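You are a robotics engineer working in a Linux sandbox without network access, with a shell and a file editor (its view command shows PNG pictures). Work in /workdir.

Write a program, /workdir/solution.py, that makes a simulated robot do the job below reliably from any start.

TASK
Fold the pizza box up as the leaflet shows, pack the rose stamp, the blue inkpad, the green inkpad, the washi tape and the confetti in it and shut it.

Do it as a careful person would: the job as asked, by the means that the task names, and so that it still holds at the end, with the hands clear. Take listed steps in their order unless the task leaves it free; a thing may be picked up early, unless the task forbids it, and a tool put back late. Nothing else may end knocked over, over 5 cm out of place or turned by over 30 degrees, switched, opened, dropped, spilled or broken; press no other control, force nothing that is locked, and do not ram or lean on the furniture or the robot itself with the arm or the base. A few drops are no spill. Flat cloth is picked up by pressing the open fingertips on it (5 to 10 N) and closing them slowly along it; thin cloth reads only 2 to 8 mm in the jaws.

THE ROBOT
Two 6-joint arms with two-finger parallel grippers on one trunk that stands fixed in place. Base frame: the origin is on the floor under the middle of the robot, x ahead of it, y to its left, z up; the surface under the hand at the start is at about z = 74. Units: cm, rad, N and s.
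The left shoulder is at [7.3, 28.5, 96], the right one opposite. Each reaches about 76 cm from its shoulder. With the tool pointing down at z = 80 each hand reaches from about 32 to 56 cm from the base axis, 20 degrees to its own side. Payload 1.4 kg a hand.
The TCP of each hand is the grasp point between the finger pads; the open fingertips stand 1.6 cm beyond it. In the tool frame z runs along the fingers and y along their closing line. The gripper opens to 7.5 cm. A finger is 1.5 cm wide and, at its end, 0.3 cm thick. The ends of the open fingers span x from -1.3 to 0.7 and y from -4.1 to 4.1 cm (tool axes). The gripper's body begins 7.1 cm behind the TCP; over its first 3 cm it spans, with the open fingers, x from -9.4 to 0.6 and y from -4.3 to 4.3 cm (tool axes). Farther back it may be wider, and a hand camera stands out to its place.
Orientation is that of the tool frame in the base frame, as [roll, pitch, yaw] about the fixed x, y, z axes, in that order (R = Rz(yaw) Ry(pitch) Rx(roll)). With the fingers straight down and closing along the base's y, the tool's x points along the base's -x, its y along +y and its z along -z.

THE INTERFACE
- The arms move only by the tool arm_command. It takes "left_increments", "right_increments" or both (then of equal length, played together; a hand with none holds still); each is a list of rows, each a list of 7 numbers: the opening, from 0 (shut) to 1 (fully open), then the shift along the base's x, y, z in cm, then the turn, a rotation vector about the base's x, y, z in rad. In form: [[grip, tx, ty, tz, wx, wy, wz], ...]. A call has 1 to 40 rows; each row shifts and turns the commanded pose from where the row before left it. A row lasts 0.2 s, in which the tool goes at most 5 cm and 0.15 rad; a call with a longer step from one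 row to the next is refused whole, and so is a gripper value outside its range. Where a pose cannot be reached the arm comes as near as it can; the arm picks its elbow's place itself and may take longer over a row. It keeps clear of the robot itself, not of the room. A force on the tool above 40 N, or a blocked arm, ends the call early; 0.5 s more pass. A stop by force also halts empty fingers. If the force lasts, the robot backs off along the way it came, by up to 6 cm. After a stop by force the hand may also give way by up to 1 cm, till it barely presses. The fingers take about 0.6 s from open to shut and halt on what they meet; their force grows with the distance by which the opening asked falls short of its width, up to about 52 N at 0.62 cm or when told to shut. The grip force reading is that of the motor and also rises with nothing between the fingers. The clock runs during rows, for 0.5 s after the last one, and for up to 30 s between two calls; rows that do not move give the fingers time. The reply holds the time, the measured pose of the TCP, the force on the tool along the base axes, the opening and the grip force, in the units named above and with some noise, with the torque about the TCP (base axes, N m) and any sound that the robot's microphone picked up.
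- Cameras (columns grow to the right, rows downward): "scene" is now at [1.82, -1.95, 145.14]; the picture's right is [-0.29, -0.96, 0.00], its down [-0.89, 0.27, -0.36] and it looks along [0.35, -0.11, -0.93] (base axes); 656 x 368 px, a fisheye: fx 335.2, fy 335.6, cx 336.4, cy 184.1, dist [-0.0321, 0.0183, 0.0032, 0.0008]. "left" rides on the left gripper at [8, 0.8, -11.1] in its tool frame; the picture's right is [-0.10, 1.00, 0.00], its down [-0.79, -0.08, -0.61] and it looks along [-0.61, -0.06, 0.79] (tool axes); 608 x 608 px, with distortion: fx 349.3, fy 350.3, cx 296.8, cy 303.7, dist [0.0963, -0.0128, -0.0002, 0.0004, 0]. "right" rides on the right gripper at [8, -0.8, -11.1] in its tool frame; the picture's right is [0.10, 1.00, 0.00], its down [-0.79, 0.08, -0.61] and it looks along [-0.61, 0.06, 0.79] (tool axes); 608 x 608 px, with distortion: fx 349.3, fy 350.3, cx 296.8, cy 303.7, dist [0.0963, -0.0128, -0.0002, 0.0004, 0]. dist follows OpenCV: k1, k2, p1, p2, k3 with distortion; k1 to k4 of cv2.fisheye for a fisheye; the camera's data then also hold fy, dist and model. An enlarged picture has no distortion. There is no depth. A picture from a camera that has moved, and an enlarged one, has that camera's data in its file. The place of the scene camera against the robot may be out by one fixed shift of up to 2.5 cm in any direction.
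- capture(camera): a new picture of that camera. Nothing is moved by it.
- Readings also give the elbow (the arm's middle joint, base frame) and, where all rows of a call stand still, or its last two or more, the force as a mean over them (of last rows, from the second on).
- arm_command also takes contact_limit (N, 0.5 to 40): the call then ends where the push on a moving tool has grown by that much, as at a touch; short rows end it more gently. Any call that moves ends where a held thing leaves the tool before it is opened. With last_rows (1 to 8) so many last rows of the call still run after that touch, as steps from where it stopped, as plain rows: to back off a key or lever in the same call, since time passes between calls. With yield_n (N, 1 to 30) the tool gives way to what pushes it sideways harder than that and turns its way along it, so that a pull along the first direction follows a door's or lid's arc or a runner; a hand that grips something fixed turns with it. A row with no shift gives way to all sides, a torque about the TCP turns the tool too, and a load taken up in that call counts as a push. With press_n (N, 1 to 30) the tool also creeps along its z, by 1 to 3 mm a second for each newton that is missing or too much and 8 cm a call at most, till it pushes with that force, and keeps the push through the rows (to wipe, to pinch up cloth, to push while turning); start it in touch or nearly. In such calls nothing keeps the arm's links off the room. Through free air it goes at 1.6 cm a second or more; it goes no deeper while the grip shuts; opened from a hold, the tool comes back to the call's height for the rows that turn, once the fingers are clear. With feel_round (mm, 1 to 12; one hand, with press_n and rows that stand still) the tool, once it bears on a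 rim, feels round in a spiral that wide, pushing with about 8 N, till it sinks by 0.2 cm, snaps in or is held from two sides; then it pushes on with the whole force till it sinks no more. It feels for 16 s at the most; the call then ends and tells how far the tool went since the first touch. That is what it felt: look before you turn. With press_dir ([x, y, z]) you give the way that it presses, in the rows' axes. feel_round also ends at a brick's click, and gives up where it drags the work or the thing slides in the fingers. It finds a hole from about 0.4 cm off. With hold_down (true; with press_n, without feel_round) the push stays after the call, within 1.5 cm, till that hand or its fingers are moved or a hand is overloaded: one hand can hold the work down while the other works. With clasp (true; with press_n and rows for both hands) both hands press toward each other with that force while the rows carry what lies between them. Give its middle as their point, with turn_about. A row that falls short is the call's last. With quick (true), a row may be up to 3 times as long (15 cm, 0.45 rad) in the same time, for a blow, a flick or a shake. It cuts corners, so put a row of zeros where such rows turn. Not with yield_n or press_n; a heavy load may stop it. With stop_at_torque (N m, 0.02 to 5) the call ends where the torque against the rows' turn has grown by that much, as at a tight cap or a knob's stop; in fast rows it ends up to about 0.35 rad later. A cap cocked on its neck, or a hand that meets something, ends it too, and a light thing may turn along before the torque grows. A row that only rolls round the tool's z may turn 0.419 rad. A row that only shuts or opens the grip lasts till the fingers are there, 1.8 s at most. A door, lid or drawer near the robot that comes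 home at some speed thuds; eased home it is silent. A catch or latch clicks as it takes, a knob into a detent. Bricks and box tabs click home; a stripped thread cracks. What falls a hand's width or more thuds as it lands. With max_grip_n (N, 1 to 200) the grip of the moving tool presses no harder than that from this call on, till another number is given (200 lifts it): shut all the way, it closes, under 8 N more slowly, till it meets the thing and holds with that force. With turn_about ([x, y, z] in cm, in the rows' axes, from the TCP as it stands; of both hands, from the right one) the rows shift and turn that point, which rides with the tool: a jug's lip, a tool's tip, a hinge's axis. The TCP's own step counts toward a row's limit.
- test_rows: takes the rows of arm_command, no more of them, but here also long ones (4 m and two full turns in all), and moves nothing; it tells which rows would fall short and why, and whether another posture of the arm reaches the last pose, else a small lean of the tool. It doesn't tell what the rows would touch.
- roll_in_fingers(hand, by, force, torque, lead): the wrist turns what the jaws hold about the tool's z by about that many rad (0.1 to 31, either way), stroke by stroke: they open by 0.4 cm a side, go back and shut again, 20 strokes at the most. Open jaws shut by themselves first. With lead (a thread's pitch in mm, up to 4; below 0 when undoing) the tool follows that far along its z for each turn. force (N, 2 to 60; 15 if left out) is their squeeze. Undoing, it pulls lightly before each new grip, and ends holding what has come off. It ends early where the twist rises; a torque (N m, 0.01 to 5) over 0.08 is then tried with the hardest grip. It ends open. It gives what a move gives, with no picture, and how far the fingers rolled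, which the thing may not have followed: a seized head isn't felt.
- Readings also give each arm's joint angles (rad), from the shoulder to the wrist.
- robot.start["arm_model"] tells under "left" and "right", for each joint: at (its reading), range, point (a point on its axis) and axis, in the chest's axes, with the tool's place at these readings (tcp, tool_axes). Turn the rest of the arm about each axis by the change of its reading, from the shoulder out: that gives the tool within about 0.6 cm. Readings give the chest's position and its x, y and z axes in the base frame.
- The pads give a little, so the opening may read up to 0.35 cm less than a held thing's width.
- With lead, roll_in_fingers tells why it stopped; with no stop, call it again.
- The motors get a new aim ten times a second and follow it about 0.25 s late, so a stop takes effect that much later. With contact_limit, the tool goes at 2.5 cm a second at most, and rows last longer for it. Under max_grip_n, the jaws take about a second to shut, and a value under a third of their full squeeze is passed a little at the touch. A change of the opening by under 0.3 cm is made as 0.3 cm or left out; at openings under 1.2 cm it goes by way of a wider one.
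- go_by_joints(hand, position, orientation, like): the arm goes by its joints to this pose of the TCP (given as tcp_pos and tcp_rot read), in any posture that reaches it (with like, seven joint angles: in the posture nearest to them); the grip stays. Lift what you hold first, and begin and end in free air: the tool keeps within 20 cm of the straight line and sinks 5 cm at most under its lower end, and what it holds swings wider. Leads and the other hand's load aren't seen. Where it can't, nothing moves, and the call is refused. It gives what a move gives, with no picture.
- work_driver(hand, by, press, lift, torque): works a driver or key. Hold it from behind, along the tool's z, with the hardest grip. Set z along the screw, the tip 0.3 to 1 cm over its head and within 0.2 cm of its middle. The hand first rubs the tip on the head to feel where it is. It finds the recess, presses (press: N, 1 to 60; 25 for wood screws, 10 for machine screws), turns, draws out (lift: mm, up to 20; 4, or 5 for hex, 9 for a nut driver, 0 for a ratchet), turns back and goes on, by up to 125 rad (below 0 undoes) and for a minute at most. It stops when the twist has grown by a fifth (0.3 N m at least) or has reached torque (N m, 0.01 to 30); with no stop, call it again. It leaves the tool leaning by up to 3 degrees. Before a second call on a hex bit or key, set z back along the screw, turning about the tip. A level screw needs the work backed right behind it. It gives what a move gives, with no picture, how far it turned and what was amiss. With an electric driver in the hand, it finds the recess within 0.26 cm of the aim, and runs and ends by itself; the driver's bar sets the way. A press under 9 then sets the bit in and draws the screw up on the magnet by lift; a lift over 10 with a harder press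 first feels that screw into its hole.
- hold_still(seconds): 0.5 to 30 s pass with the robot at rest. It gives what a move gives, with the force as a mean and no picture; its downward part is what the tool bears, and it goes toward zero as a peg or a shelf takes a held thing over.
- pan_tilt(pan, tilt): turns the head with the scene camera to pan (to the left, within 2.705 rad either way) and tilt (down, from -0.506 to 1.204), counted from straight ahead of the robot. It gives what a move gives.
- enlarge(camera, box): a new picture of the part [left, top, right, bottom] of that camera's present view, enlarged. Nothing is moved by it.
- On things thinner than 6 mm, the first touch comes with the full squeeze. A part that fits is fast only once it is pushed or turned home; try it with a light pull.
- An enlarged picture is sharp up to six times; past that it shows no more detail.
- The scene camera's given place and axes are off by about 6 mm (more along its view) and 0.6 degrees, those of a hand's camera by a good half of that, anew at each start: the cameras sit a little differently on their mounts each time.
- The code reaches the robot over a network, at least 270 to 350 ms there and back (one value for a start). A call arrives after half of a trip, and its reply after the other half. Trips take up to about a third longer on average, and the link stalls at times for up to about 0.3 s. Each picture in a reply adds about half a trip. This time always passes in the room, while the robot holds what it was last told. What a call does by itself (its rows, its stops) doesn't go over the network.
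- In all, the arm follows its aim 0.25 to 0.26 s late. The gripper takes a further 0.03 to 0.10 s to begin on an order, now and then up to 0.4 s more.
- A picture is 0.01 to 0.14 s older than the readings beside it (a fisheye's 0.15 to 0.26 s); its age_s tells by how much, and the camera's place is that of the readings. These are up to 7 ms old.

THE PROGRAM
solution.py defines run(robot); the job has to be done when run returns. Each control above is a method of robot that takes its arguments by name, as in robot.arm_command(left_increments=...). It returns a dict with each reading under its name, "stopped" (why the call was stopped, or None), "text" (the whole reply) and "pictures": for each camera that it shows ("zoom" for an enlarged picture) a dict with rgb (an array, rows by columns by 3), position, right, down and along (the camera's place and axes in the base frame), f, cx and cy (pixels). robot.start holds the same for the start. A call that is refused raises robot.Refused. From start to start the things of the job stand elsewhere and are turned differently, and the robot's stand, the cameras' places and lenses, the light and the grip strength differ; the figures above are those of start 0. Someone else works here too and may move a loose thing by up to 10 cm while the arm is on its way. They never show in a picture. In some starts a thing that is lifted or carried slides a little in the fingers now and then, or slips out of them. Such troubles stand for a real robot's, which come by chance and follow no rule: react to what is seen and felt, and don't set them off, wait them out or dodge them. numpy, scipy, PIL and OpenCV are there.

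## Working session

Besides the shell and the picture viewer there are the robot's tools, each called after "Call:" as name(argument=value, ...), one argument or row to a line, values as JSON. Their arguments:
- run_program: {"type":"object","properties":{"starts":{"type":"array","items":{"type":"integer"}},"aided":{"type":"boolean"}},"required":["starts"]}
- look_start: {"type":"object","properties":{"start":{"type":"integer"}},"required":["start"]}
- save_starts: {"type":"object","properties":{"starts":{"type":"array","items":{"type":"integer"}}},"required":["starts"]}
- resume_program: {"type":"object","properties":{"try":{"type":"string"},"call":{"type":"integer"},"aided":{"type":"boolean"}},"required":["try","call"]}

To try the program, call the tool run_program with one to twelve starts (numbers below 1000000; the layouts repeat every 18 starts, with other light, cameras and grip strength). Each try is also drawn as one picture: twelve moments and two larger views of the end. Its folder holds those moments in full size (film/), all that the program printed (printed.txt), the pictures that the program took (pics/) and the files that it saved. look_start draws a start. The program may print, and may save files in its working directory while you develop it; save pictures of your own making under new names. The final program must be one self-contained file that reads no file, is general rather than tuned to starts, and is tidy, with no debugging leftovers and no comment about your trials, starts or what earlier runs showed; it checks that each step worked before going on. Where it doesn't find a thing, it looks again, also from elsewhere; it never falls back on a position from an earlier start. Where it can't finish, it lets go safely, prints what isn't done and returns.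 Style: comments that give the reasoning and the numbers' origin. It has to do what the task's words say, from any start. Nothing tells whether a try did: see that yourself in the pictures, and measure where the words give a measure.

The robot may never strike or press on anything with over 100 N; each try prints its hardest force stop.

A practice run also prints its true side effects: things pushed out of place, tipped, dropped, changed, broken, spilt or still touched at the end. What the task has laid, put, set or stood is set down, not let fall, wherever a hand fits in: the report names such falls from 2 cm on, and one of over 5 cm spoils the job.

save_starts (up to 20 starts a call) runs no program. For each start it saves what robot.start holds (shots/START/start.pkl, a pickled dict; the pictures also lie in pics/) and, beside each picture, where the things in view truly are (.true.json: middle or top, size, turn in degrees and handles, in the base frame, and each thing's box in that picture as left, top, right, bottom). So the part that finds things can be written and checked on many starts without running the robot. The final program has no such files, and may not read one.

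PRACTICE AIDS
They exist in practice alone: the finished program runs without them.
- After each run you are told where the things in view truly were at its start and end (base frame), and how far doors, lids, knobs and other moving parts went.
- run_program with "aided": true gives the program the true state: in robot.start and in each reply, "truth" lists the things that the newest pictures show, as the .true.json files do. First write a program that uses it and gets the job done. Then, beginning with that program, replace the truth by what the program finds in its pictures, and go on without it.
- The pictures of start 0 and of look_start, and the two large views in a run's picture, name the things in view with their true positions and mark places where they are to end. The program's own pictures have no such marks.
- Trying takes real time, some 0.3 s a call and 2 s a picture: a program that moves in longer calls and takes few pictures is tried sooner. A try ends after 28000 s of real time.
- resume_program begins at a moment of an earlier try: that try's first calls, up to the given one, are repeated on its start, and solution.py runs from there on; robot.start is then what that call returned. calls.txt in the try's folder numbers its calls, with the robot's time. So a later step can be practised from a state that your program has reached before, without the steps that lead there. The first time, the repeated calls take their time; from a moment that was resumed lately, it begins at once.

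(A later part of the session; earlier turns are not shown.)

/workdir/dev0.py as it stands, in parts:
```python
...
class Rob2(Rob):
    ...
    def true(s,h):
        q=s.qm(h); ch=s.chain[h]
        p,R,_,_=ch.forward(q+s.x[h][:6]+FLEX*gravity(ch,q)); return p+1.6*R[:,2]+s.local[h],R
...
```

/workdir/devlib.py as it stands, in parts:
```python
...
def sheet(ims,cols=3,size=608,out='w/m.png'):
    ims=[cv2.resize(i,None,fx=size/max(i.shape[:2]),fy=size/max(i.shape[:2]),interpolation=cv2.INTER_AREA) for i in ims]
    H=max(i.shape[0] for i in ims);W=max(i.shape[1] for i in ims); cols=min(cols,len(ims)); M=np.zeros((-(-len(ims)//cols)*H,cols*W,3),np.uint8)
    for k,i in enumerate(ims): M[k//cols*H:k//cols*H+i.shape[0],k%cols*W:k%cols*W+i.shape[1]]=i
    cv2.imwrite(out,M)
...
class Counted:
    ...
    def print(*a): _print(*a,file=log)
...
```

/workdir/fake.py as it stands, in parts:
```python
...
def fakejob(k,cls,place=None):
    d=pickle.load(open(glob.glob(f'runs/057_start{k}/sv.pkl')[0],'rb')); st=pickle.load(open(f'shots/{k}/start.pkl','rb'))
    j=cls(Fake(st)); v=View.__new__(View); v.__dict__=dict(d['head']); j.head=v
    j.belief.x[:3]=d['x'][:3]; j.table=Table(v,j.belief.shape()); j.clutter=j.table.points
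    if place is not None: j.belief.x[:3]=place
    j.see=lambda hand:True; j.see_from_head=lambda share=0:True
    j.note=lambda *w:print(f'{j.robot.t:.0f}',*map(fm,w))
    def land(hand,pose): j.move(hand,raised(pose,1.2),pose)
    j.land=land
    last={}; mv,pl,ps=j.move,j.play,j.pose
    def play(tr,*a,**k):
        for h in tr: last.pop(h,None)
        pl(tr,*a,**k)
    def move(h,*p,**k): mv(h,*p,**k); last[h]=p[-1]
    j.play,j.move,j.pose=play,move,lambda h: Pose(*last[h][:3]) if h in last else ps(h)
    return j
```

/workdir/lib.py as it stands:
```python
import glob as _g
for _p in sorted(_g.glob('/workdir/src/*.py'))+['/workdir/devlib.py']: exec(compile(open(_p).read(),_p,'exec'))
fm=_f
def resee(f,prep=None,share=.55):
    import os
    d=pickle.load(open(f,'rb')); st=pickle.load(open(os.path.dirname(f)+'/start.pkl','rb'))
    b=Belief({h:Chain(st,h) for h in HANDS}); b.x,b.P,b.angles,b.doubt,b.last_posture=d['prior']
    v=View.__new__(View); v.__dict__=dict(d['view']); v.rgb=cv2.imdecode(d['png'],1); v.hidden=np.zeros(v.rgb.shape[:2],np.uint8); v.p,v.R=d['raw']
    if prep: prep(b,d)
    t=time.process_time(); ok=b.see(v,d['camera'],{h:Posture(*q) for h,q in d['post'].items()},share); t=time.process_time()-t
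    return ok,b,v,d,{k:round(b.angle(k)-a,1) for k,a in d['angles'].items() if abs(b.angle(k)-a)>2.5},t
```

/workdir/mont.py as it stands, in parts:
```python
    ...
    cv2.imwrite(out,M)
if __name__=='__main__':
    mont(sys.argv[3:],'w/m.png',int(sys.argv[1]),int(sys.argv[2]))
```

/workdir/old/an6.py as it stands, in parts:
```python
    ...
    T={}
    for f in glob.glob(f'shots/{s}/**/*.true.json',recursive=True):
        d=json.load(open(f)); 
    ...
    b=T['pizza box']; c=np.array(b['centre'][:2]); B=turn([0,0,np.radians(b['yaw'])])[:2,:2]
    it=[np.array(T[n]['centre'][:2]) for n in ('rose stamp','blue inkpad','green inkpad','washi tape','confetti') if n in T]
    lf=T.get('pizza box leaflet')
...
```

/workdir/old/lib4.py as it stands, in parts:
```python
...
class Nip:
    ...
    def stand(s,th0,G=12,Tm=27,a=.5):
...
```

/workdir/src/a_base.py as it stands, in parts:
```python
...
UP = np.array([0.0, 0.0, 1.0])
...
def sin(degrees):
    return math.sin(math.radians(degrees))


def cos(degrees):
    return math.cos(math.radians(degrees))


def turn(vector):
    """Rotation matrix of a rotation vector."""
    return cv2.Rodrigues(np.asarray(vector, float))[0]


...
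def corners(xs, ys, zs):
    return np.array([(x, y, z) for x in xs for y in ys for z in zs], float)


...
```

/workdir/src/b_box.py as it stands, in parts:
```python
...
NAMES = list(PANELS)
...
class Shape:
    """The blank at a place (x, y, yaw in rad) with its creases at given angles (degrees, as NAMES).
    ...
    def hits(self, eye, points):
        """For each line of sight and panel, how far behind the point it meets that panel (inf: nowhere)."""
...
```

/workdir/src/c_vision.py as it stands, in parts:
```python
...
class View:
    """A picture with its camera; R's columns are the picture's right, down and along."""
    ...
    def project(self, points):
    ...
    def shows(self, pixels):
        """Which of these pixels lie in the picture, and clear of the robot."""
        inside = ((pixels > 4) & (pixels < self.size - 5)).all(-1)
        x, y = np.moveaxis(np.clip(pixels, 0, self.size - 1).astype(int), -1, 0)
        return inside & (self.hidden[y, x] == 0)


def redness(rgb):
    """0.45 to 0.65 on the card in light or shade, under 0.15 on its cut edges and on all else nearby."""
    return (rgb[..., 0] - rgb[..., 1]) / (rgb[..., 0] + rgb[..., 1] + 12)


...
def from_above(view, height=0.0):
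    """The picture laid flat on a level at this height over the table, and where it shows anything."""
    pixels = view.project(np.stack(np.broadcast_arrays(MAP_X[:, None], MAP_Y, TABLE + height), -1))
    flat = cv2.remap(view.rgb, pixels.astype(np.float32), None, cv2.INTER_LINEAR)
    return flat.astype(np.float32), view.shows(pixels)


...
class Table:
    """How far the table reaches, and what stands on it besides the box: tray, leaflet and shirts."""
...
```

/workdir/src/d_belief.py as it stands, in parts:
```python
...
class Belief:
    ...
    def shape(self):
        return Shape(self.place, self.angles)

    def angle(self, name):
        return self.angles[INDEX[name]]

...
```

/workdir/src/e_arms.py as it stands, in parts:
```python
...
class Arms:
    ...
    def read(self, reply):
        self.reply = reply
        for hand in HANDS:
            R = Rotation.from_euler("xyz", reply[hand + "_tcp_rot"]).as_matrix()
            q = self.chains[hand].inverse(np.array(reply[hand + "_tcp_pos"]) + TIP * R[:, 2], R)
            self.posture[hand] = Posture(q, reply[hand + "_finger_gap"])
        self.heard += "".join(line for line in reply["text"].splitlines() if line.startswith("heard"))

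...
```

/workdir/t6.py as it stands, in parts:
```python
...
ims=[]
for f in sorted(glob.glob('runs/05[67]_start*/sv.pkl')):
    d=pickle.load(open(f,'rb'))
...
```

View /workdir/w/m.png

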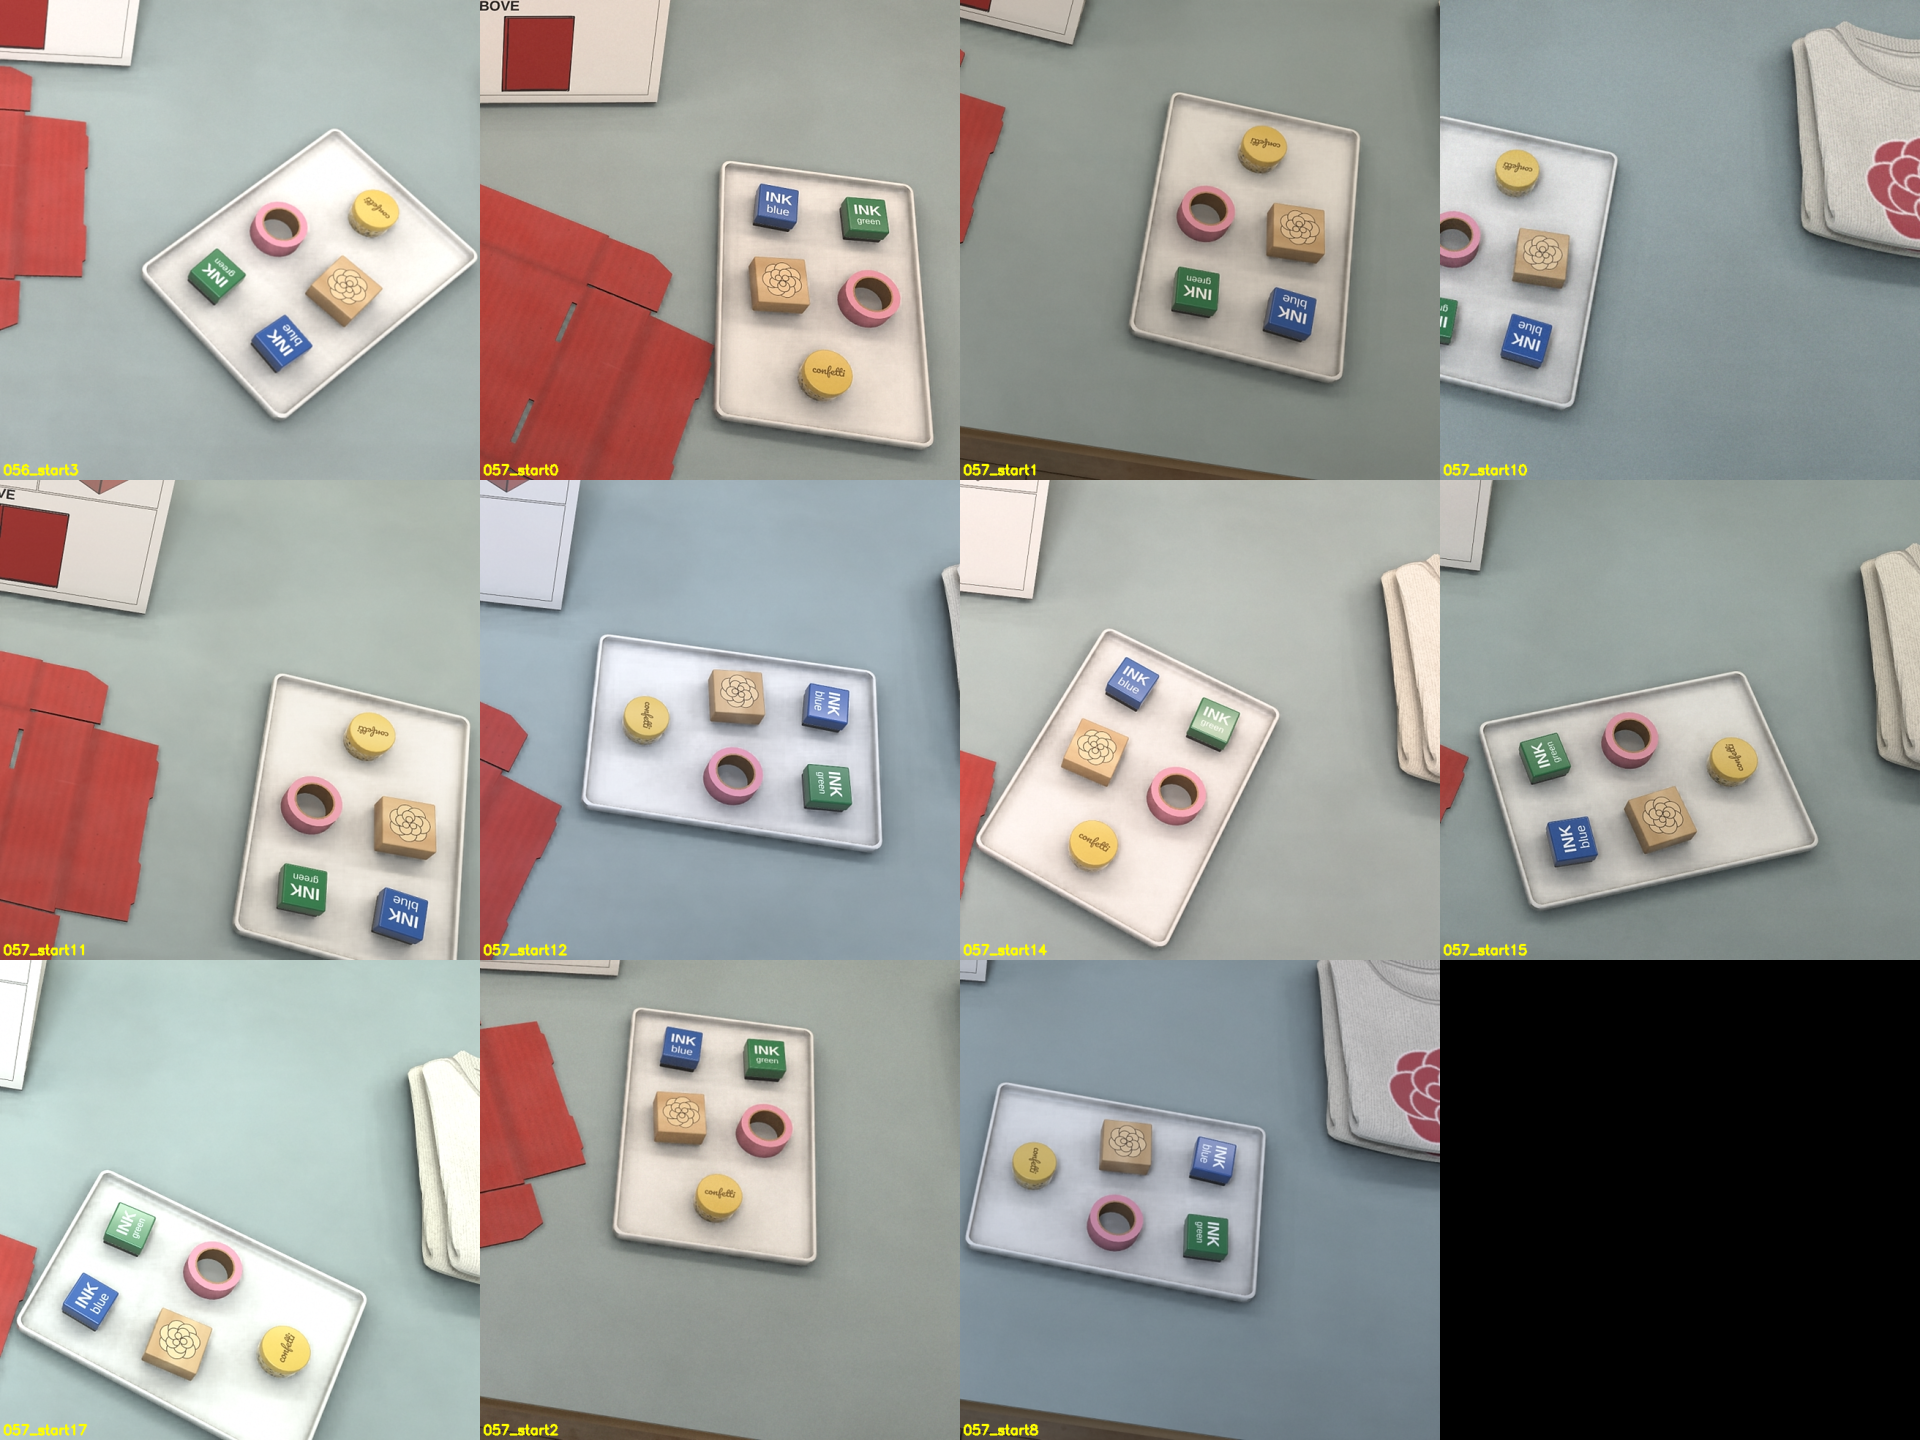

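```bash
cd /workdir && cat > t10.py <<'E'
from lib import *
import json
G=['rose stamp','blue inkpad','green inkpad','washi tape','confetti']
def load(f):
    d=pickle.load(open(f,'rb')); k=f.split('start')[1].split('/')[0]; st=pickle.load(open(f'shots/{k}/start.pkl','rb'))
    def V(x): v=View.__new__(View); v.__dict__=dict(x); return v
    head,zoom=V(d['head']),V(d['zoom']); T={t['name']:t for t in d['truth']}
    return d,st,head,zoom,T
if __name__=='__main__':
  import matplotlib; matplotlib.use('Agg'); import matplotlib.pyplot as plt
  fig,ax=plt.subplots(figsize=(12,10))
  for f in sorted(glob.glob('runs/05[67]_start*/sv.pkl')):
    d,st,head,zoom,T=load(f); tb=Table(head,Shape(d['x'][:3],np.zeros(len(NAMES))))
    flat,shown=from_above(zoom); bare=shown&(tb.free>2)&(tb.inside>2)&(redness(flat)<.2)
    ref=np.median(flat[bare],0); out=[]
    for n,c in zip(G,['brown','b','g','m','y']):
        if n not in T: continue
        t=T[n]; a=np.linspace(0,6.28,40); r=t['size'][0]/2-.35
        P=np.c_[t['centre'][0]+r*np.cos(a),t['centre'][1]+r*np.sin(a),np.full(40,t['foot_top_z'][1])]; px=zoom.project(P); ok=zoom.shows(px)
        if not ok.all(): continue
        col=zoom.rgb[px[:,1].astype(int),px[:,0].astype(int)]/ref
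        m=np.median(col,0); out.append(m); ax.plot(np.log(col[:,0]/col[:,1]),np.log(col[:,2]/col[:,1]),c=c,ls='',marker='.')
    red=flat[shown&(redness(flat)>.4)][::20]/ref; ax.plot(np.log(red[:,0]/red[:,1]),np.log(red[:,2]/red[:,1]),'r,')
    w=flat[shown&(tb.free<-1)][::20]/ref; ax.plot(np.log(w[:,0]/w[:,1]),np.log(w[:,2]/w[:,1]),'k,')
    print(f[5:-7],ref,*out)
  ax.grid(); fig.savefig('w/m.png',dpi=80)
E
python t10.py
```

```text
Traceback (most recent call last):
  File "/workdir/t10.py", line 10, in <module>
    import matplotlib; matplotlib.use('Agg'); import matplotlib.pyplot as plt
    ^^^^^^^^^^^^^^^^^
ModuleNotFoundError: No module named 'matplotlib'
```

```bash
cd /workdir && python - <<'E'
s=open('t10.py').read()
s=s.replace("""  import matplotlib; matplotlib.use('Agg'); import matplotlib.pyplot as plt
  fig,ax=plt.subplots(figsize=(12,10))
""","""  im=np.full((900,1100,3),255,np.uint8)
  for g in np.arange(-2,2.6,.5): cv2.line(im,(int(450+g*250),0),(int(450+g*250),900),(200,200,200) if g else (0,0,0)); cv2.line(im,(0,int(450-g*250)),(1100,int(450-g*250)),(200,200,200) if g else (0,0,0))
  class ax:
    def plot(x,y,fmt=None,c=None,**k):
        col={'brown':(40,90,150),'b':(255,0,0),'g':(0,150,0),'m':(255,0,255),'y':(0,200,220),'r,':(0,0,255),'k,':(0,0,0)}[c or fmt]
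        for a,b in zip(x,y):
            if np.isfinite(a+b): cv2.circle(im,(int(450+a*250),int(450-b*250)),2 if c else 0,col,-1)
""").replace("ax.grid(); fig.savefig('w/m.png',dpi=80)","cv2.imwrite('w/m.png',im)")
open('t10.py','w').write(s)
E
python t10.py
```

```text
Traceback (most recent call last):
  File "/workdir/t10.py", line 19, in <module>
    flat,shown=from_above(zoom); bare=shown&(tb.free>2)&(tb.inside>2)&(redness(flat)<.2)
               ~~~~~~~~~~^^^^^^
  File "/workdir/src/c_vision.py", line 182, in from_above
    pixels = view.project(np.stack(np.broadcast_arrays(MAP_X[:, None], MAP_Y, TABLE + height), -1))
  File "/workdir/src/c_vision.py", line 18, in project
    X, Y, Z = np.moveaxis((np.asarray(points, float) - self.p) @ self.R, -1, 0)
                                                       ^^^^^^
AttributeError: 'View' object has no attribute 'p'
```

View /workdir/w/m.png

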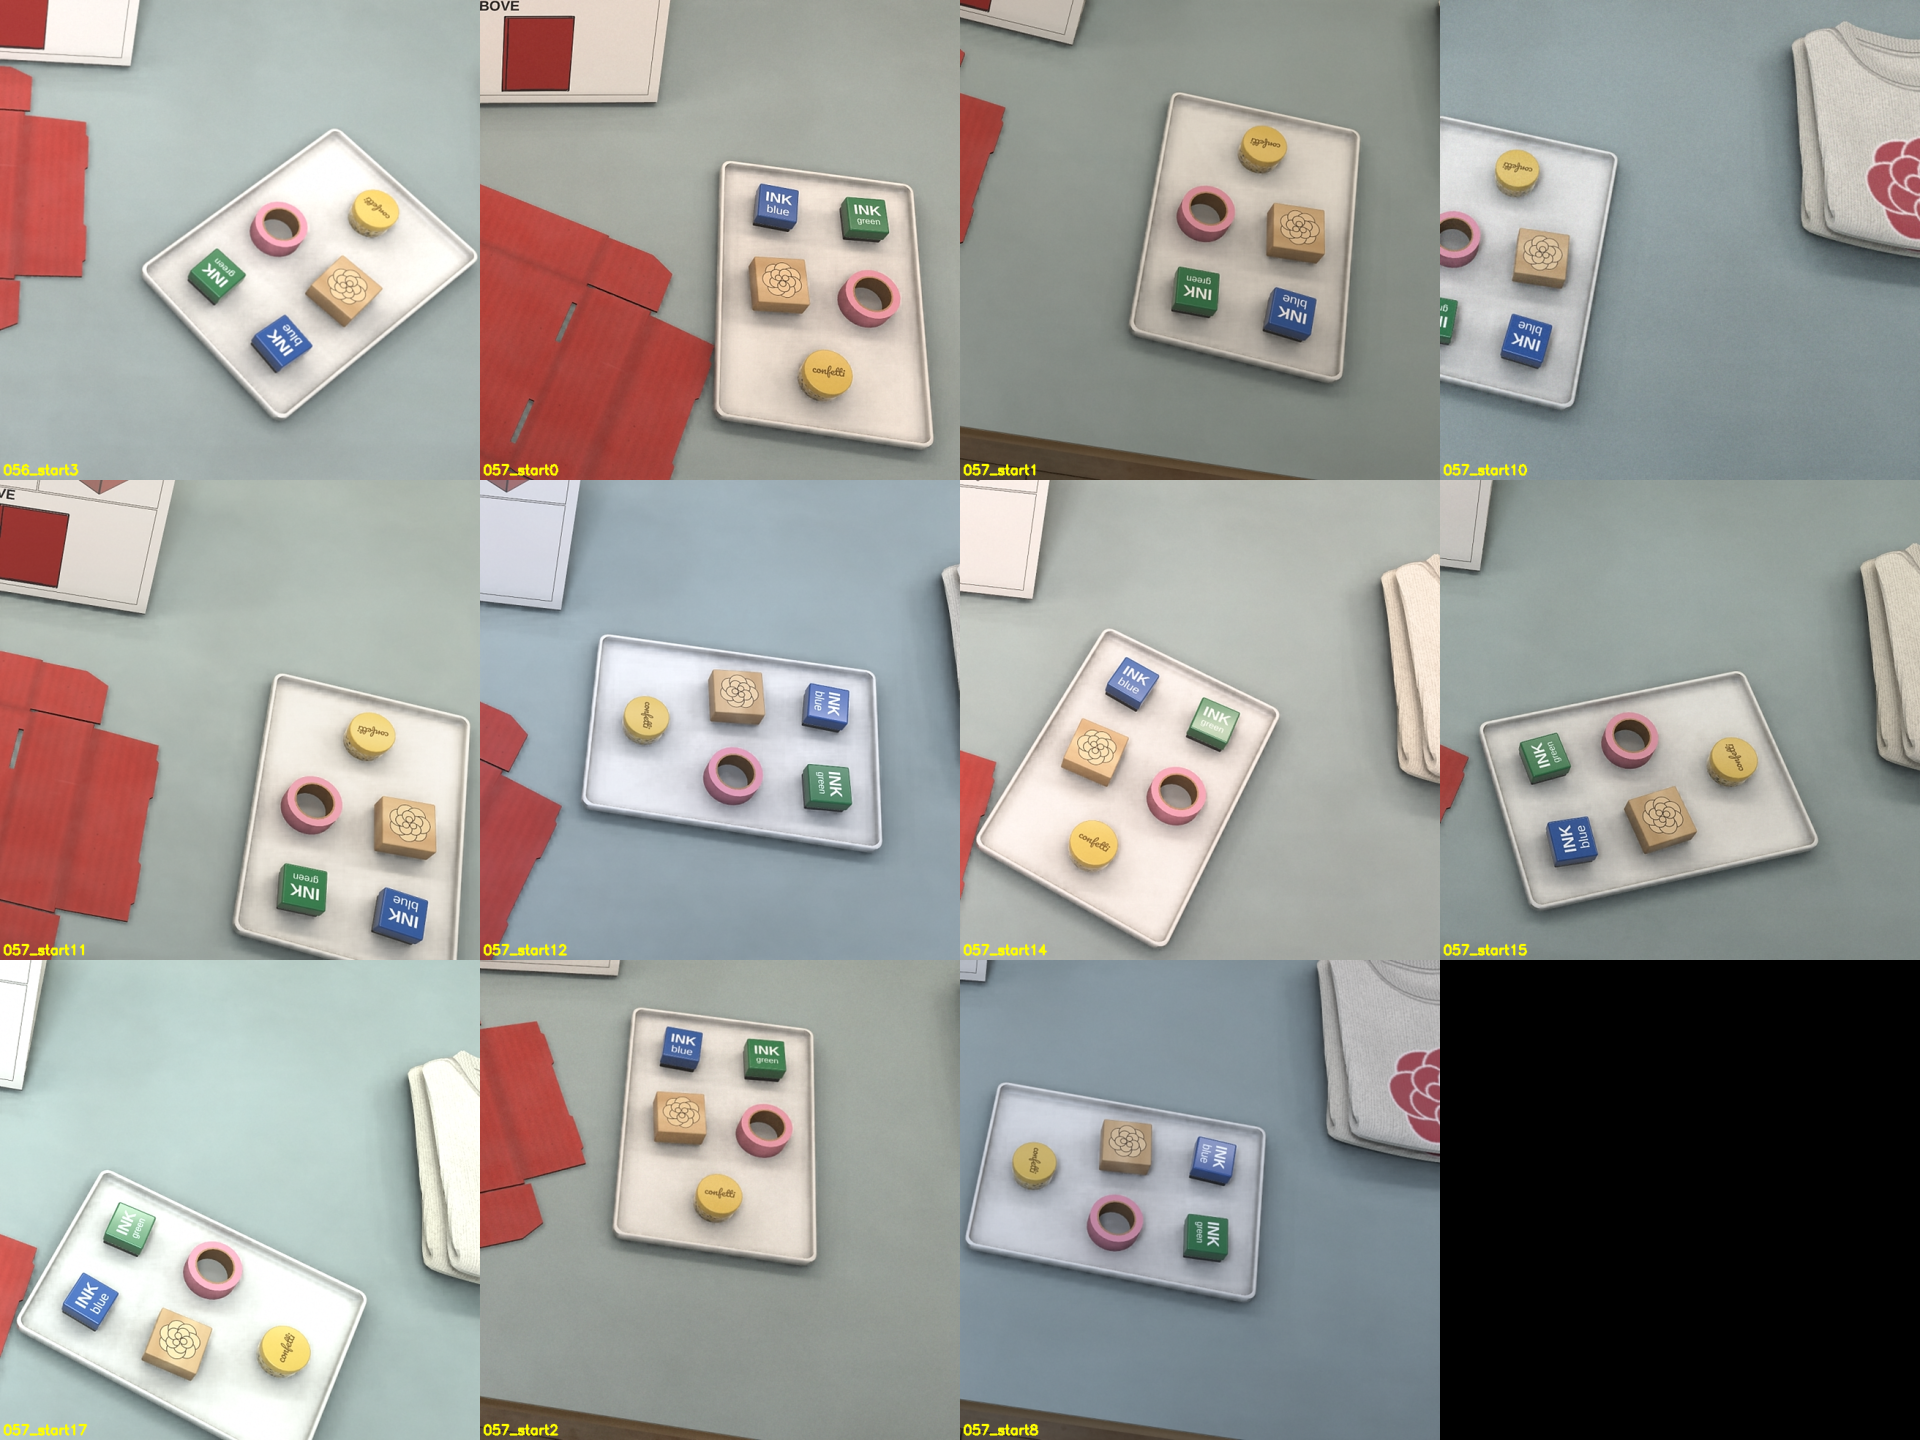

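```bash
cd /workdir && sed -i "s/head,zoom=V(d\['head'\]),V(d\['zoom'\]);/head,zoom=V(d['head']),View(d['zoom']); b=Belief({h:Chain(st,h) for h in HANDS}); b.x,b.P=d['x'],d['P']; b.camera(zoom,'scene',{h:Posture(*q) for h,q in d['post'].items()});/" t10.py && python t10.py
```

```text
056_start3 [177. 188. 185.] [1.28 1.05 0.88] [1.01 0.99 1.13] [0.94 0.95 0.91] [1.29 0.95 1.05] [1.41 1.2  0.75]
057_start0 [166. 169. 161.] [1.33 1.06 0.83] [0.58 0.68 1.03] [0.57 0.82 0.61] [1.42 0.9  1.01] [1.36 1.1  0.62]
057_start1 [139. 145. 138.] [1.29 0.99 0.73] [0.38 0.54 0.92] [0.39 0.71 0.47] [0.9  0.53 0.6 ] [1.52 1.19 0.64]
057_start10 [140. 154. 156.] [1.42 1.21 1.08] [1.12 1.09 1.2 ] [1.52 1.26 1.05]
057_start11 [176. 186. 178.] [0.83 0.66 0.58] [0.47 0.5  0.66] [0.49 0.66 0.51] [0.8  0.62 0.62] [0.99 0.88 0.71]
057_start12 [157. 173. 181.] [1.34 1.15 0.98] [0.96 0.96 1.16] [0.68 0.86 0.7 ] [1.24 0.92 1.03] [1.4  1.19 0.77]
057_start14 [180. 184. 177.] [1.33 1.09 0.88] [0.68 0.78 1.11] [1.1  1.14 1.04] [1.31 0.92 1.04] [1.36 1.14 0.7 ]
057_start15 [148. 159. 154.] [1.21 0.94 0.73] [0.38 0.53 0.79] [0.55 0.78 0.58] [0.79 0.47 0.54] [1.19 0.94 0.59]
057_start17 [188. 210. 204.] [1.29 1.13 0.98] [1.25 1.19 1.23] [1.18 1.15 1.12] [1.19 0.93 1.02] [1.35 1.2  1.18]
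057_start2 [154. 160. 153.] [1.41 1.16 1.02] [1.36 1.28 1.3 ] [1.18 1.17 1.13] [1.34 1.   1.1 ] [1.46 1.25 1.12]
057_start8 [125. 140. 150.] [1.46 1.14 0.88] [1.03 1.01 1.24] [0.46 0.76 0.54] [1.51 0.96 1.08] [1.58 1.25 0.73]
```

```bash
cd /workdir && python - <<'E'
s=open('t10.py').read()
a=s.index("        t=T[n]; a="); b=s.index("        m=np.median")
s=s[:a]+"""        l,tp,r,bt=T[n]['box']; col=cv2.GaussianBlur(zoom.rgb,(0,0),1.2)[tp:bt:3,l:r:3].reshape(-1,3)/ref
"""+s[b:]
s=s.replace("2 if c else 0","0")
open('t10.py','w').write(s)
E
python t10.py >/dev/null
```

```text
Traceback (most recent call last):
  File "/workdir/t10.py", line 23, in <module>
    l,tp,r,bt=T[n]['box']; col=cv2.GaussianBlur(zoom.rgb,(0,0),1.2)[tp:bt:3,l:r:3].reshape(-1,3)/ref
              ~~~~^^^^^^^
KeyError: 'box'
```

View /workdir/w/m.png

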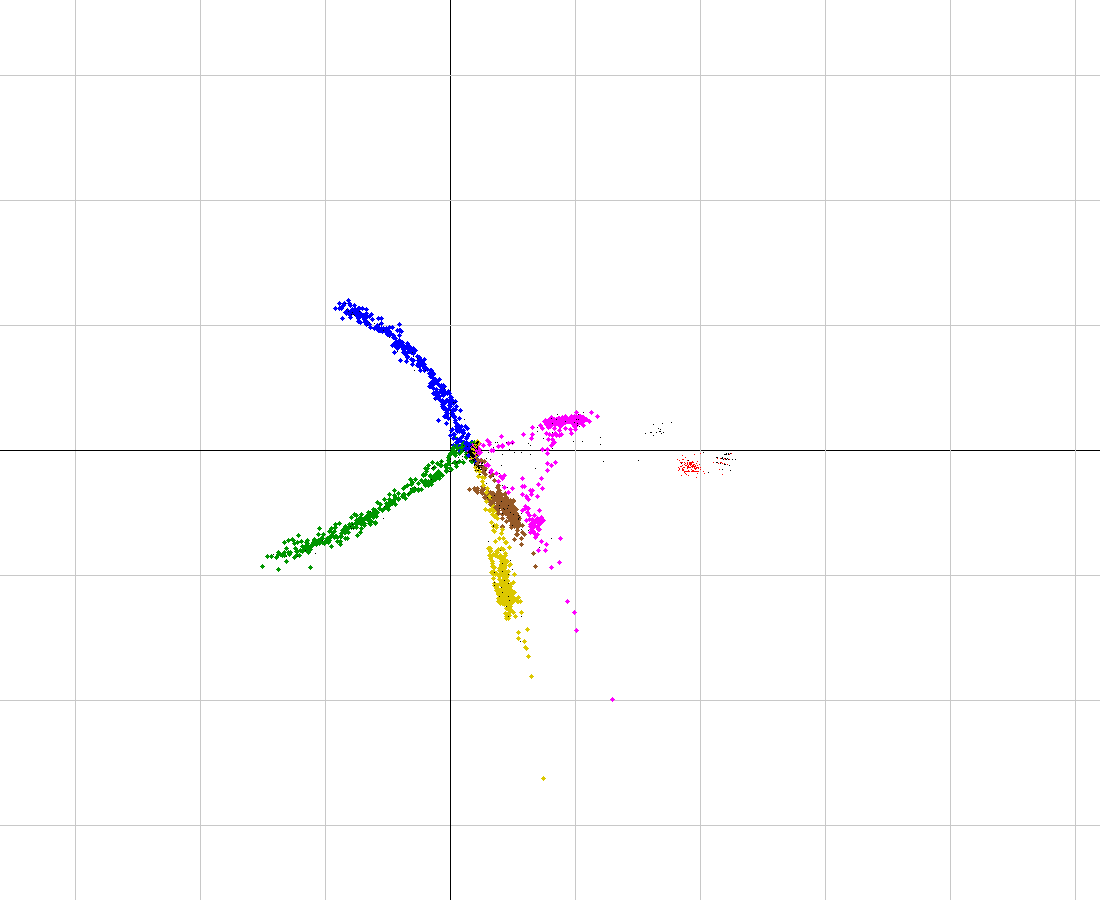

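```bash
cd /workdir && python - <<'E'
from lib import *
import json
c=[]
for f in glob.glob('shots/*/pics/000_right.true.json')+glob.glob('shots/*/pics/000_left.true.json'):
    d=json.load(open(f)); d=d if isinstance(d,list) else d['things']
    n=sum(t['name'] in('rose stamp','blue inkpad','green inkpad','washi tape','confetti') for t in d); c.append((n,f))
c.sort(reverse=True); print(c[:14])
sheet([cv2.imread(f.replace('.true.json','.png')) for n,f in c[:3]],3,608)
E
```

```text
[(5, 'shots/9/pics/000_right.true.json'), (5, 'shots/9/pics/000_left.true.json'), (5, 'shots/8/pics/000_right.true.json'), (5, 'shots/8/pics/000_left.true.json'), (5, 'shots/7/pics/000_right.true.json'), (5, 'shots/7/pics/000_left.true.json'), (5, 'shots/6/pics/000_right.true.json'), (5, 'shots/6/pics/000_left.true.json'), (5, 'shots/5/pics/000_right.true.json'), (5, 'shots/5/pics/000_left.true.json'), (5, 'shots/4/pics/000_right.true.json'), (5, 'shots/4/pics/000_left.true.json'), (5, 'shots/3/pics/000_right.true.json'), (5, 'shots/3/pics/000_left.true.json')]
```

View /workdir/w/m.png

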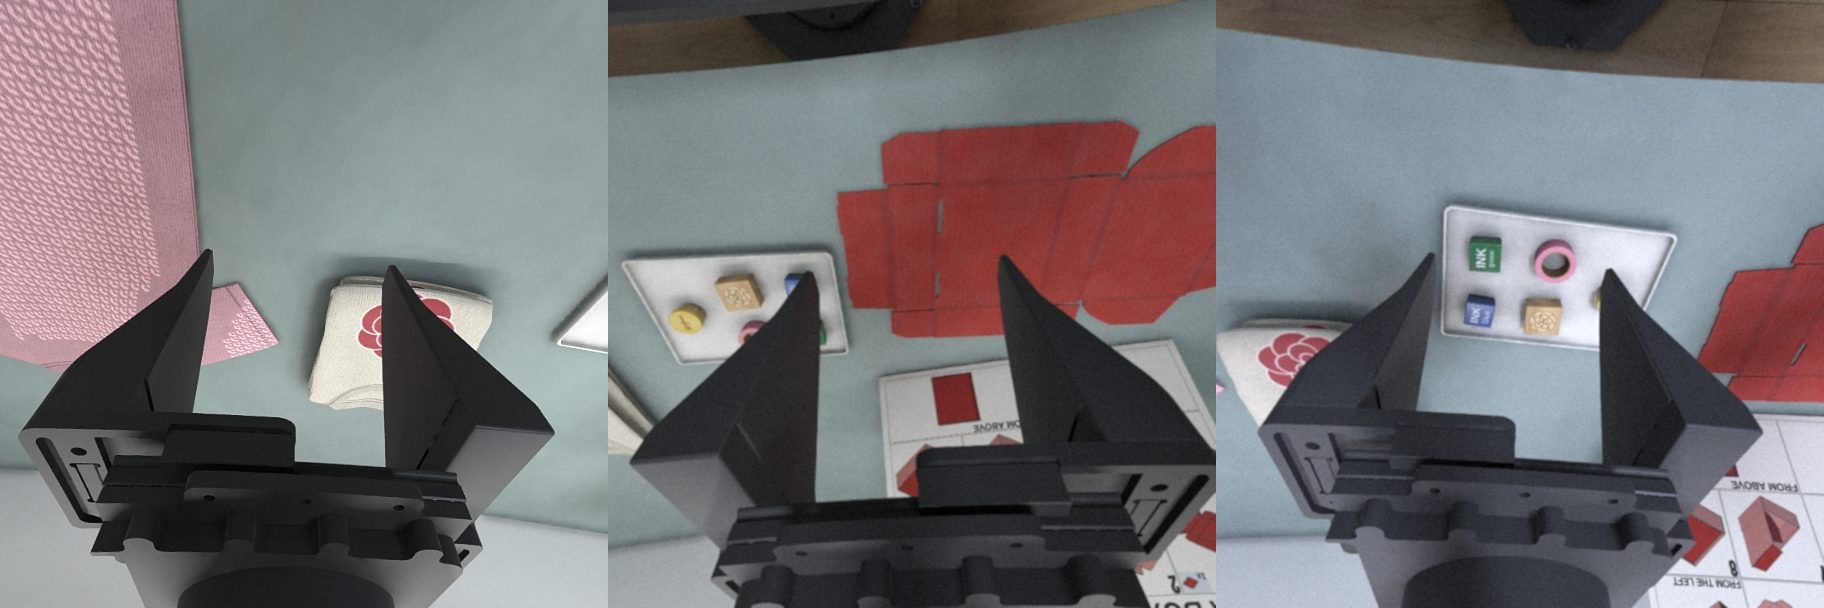

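```bash
cd /workdir && cat > src/k_goods.py <<'E'
# ---------------------------------------------------------------- the goods

# Sizes in cm: width, height, how far down from the top its colour reaches, and the hole of a ring.
# Its colour is a direction from white (degrees, give or take) and a range of distances in the plane
# of log(red / green) and log(blue / green), with the table's colour taken as grey.
Good = namedtuple("Good", "name square width height coloured hole hue give strength")
GOODS = (
    Good("rose stamp", True, 4.0, 2.0, 2.0, 0.0, -54, 14, (0.12, 0.45)),
    Good("blue inkpad", True, 3.2, 1.9, 1.0, 0.0, 122, 26, (0.12, 2.0)),
    Good("green inkpad", True, 3.2, 1.9, 1.0, 0.0, -150, 22, (0.15, 2.0)),
    Good("washi tape", False, 4.2, 1.8, 1.8, 2.7, 17, 15, (0.18, 0.72)),
    Good("confetti", False, 3.6, 2.0, 0.8, 0.0, -78, 11, (0.3, 1.2)),
)
WHITE = 0.08

# Where one of the goods stands: the middle of its underside, and its turn (rad).
Sighting = namedtuple("Sighting", "foot yaw score")


def footprint(good, yaw=0.0, width=None):
    """Points round one of the goods, from its middle."""
    angles = np.arange(24) * math.pi / 12
    ring = np.c_[np.cos(angles), np.sin(angles), np.zeros(24)]
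    if good.square:
        ring /= np.abs(ring).max(1, keepdims=True)
    return ring @ turn(yaw * UP).T * (width or good.width) / 2


def good_points(good, sighting):
    """Points on the top and round the waist of one of the goods."""
    ring = sighting.foot + footprint(good, sighting.yaw)
    top = np.vstack([ring, (ring[::3] + sighting.foot) / 2, sighting.foot]) + good.height * UP
    return np.vstack([top, ring + good.height / 2 * UP])


def likeness(good, tone):
    """From 0 to 1, how much these colours, as shares of the table's, are that of one of the goods."""
    red, green, blue = np.moveaxis(np.log(tone + 0.02), -1, 0)
    tint = (red - green - WHITE + 1j * (blue - green)) * np.exp(-1j * math.radians(good.hue))
    low, high = good.strength
    margins = ((good.give - np.abs(np.angle(tint, deg=True))) / 6, (np.abs(tint) - low) / 0.05, (high - np.abs(tint)) / 0.08)
    return np.clip(0.5 + np.minimum.reduce(margins), 0, 1)


def find_good(good, view, ground, shape, middle, reach, cell):
    """Look for one of the goods within some reach of a point on the level on which it may stand.

    The picture is laid flat on the level of its top. The best place is where its outline, with the
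    sides that this camera sees, holds most of its colour and has least of it round about."""
    steps = np.arange(-reach - 4, reach + 4.01, cell)
    top = np.asarray(middle) + good.height * UP
    grid = top + corners(steps, steps, (0,))
    pixels = view.project(grid).reshape(len(steps), -1, 2)
    shown = view.shows(pixels) & (shape.hits(view.p, grid).min(1) > -0.3).reshape(len(steps), -1)
    tone = cv2.remap(cv2.GaussianBlur(view.rgb, (0, 0), 0.8), pixels.astype(np.float32), None, cv2.INTER_LINEAR) / ground
    like = (likeness(good, tone) * shown).astype(np.float32)
    half = int(4 / cell)

    def stencil(points):
        rays = points - view.p
        flat = (view.p + rays * (top[2] - view.p[2]) / rays[:, 2:] - top)[:, 1::-1] / cell + half
        hull = cv2.convexHull(np.round(8 * (flat + 0.5) - 0.5).astype(np.int32))
        return cv2.resize(cv2.fillConvexPoly(np.zeros((16 * half + 8,) * 2, np.float32), hull, 1), (2 * half + 1,) * 2,
                          interpolation=cv2.INTER_AREA)

    def prism(yaw, width):
        ring = top + footprint(good, yaw, width)
        return stencil(np.vstack([ring, ring - good.coloured * UP]))

    def mean_in(mask):
        """What is hidden counts for nothing, but a glimpse can't stand for the whole."""
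        seen = cv2.filter2D(shown.astype(np.float32), -1, mask, borderType=cv2.BORDER_CONSTANT)
        return cv2.filter2D(like, -1, mask, borderType=cv2.BORDER_CONSTANT) / np.maximum(seen, 0.7 * mask.sum())

    best = Sighting(None, 0.0, -np.inf)
    for yaw in np.radians(np.arange(0, 90, 30 * cell)) if good.square else [0.0]:
        body = prism(yaw, good.width) - (stencil(top + footprint(good, 0, good.hole)) if good.hole else 0)
        score = (mean_in(body) - mean_in(prism(yaw, good.width + 1.4) - body))[half:-half, half:-half]
        row, column = np.unravel_index(score.argmax(), score.shape)
        if score.max() > best.score:
            best = Sighting(middle + np.array([steps[half + row], steps[half + column], 0]), yaw, float(score.max()))
    return best
E
cat > t11.py <<'E'
from t10 import *
ims=[]
for f in sorted(glob.glob('runs/05[67]_start*/sv.pkl')):
    d,st,head,zoom,T=load(f); sh=Shape(d['x'][:3],np.zeros(len(NAMES))); tb=Table(head,sh)
    out=[]; im=np.ascontiguousarray(zoom.rgb[:,:,::-1])
    def ground(v):
        flat,shown=from_above(v); return np.median(flat[shown&(tb.free>2)&(tb.inside>2)&(redness(flat)<.2)],0)
    t0=time.process_time()
    for g in GOODS:
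        c=find_good(g,head,ground(head),sh,np.array([43,-5,74.4]),40,.4)
        s=find_good(g,zoom,ground(zoom),sh,c.foot,2,.1)
        t=T.get(g.name); 
        out.append(f"{c.score:.2f} {s.score:.2f} {fm(np.round(s.foot[:2]-c.foot[:2],1))} "+(f"{fm(np.round(s.foot[:2]-t['centre'][:2],1))} {(np.degrees(s.yaw)-t['yaw']+45)%90-45 if g.square else 0:.0f}" if t else '?'))
        for z in (g.height,g.height-g.coloured): cv2.polylines(im,[(zoom.project(s.foot+footprint(g,s.yaw)+z*UP)*16).astype(np.int32)],True,(0,0,0),1,cv2.LINE_AA,4)
    ims.append(im); print(f[9:-7],' | '.join(out),f'{time.process_time()-t0:.1f}')
sheet([ims[k][100:600,150:650] for k in (0,1,5,6,8,10)],3,600)
E
python t11.py
```

```text
start3 0.60 0.91 [-0.4 -0.6] [0.5 0.9] 1 | 0.83 0.89 [-0.2 -0.4] [0.3 1] 0 | 0.83 0.87 [-0.3 -0] [0.4 1.1] -1 | 0.55 0.79 [-0.2 -0.3] [0.5 1] 0 | 0.64 0.92 [-0.1 -0.3] [0.5 1.1] 0 1.6
start0 0.80 0.95 [-0.1 -0.3] [0.2 -0.3] 1 | 0.80 0.90 [0.1 -0.5] [-0 -0.3] 1 | 0.83 0.89 [0.1 -0.4] [-0 -0.2] -1 | 0.59 0.80 [0.2 -0.2] [0.1 -0.3] 0 | 0.84 0.95 [0.2 -0.4] [0.1 -0.2] 0 1.5
start1 0.76 0.94 [-0.6 0.5] [0.8 -0.4] 1 | 0.77 0.90 [-0.8 0.8] [0.5 -0.3] 1 | 0.84 0.88 [-0.7 0.7] [0.7 -0.4] 0 | 0.63 0.80 [-1.1 0.8] [0.7 -0.4] 0 | 0.84 0.92 [-0.8 0.8] [0.6 -0.3] 0 1.5
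start10 0.86 0.93 [-0.8 0.3] [-0.7 0.7] 1 | 0.83 0.89 [-0.6 -0] [-0.9 0.7] 0 | 0.85 0.38 [-0.6 -0.2] [-0.8 0.6] -1 | 0.70 0.75 [-0.6 0.1] [-0.8 0.7] 0 | 0.79 0.95 [-0.6 0.2] [-0.8 0.8] 0 1.5
start11 0.36 0.90 [-0.2 -0.9] [1.2 -1] -1 | 0.79 0.92 [-0.3 -0.5] [1.1 -0.9] -1 | 0.77 0.90 [-0.6 -0.6] [1.1 -0.9] 1 | 0.43 0.78 [-0.1 -0.6] [1.2 -0.9] 0 | 0.56 0.94 [0.1 -0.4] [1.1 -0.9] 0 1.5
start12 0.83 0.93 [-0.8 -0] [0.3 1] -1 | 0.79 0.83 [-0.5 -0] [0.2 1] -1 | 0.79 0.88 [-0.4 0.1] [0.3 1] 1 | 0.73 0.79 [-0.7 0.1] [0.3 1] 0 | 0.81 0.95 [-0.6 0.1] [0.1 1.1] 0 1.5
start14 0.39 0.62 [-0.7 -0.1] [-0.3 -0.4] 0 | 0.79 0.91 [-0.9 0.2] [-0.5 -0.3] 0 | 0.41 0.75 [-0.5 -0.1] [-0.4 -0.4] 1 | 0.52 0.78 [-0.7 0.2] [-0.4 -0.4] 0 | 0.75 0.95 [-0.3 -0] [-0.4 -0.4] 0 1.5
start15 0.80 0.94 [-0.3 0.3] [0.9 -0.4] 1 | 0.87 0.92 [-0.4 0.2] [0.7 -0.4] 1 | 0.84 0.89 [-0.5 -0] [0.7 -0.4] -1 | 0.69 0.79 [-0.6 0.1] [0.7 -0.4] 0 | 0.81 0.94 [-0.3 0.1] [0.7 -0.3] 0 1.5
start17 0.75 0.71 [-0 -0.3] [-1.1 0.3] 1 | 0.87 0.89 [-0.1 -0.2] [-1.1 0.4] 0 | 0.61 0.79 [0.1 -0.4] [-1.3 0.4] -1 | 0.53 0.79 [0.2 -0.4] [-1.1 0.3] 0 | 0.79 0.95 [0.1 -0.2] [-1.2 0.4] 0 1.5
start2 0.83 0.93 [-0.2 -0.1] [0.1 -1.7] 1 | 0.78 0.91 [-0.3 -0] [-0 -1.8] 1 | 0.82 0.89 [-0.4 -0] [-0.1 -1.8] 0 | 0.66 0.80 [-0.3 -0.1] [-0 -1.8] 0 | 0.79 0.94 [0.1 0.2] [-0 -1.7] 0 1.5
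start8 0.83 0.94 [-0.4 -0.1] [-0.3 -0.2] 2 | 0.79 0.79 [-0.4 -0.1] [-0.4 -0.2] 1 | 0.84 0.88 [-0.4 -0.1] [-0.4 -0.2] 0 | 0.70 0.78 [-0.7 -0.1] [-0.3 -0.2] 0 | 0.79 0.95 [-0.2 0.1] [-0.3 -0.2] 0 1.5
```

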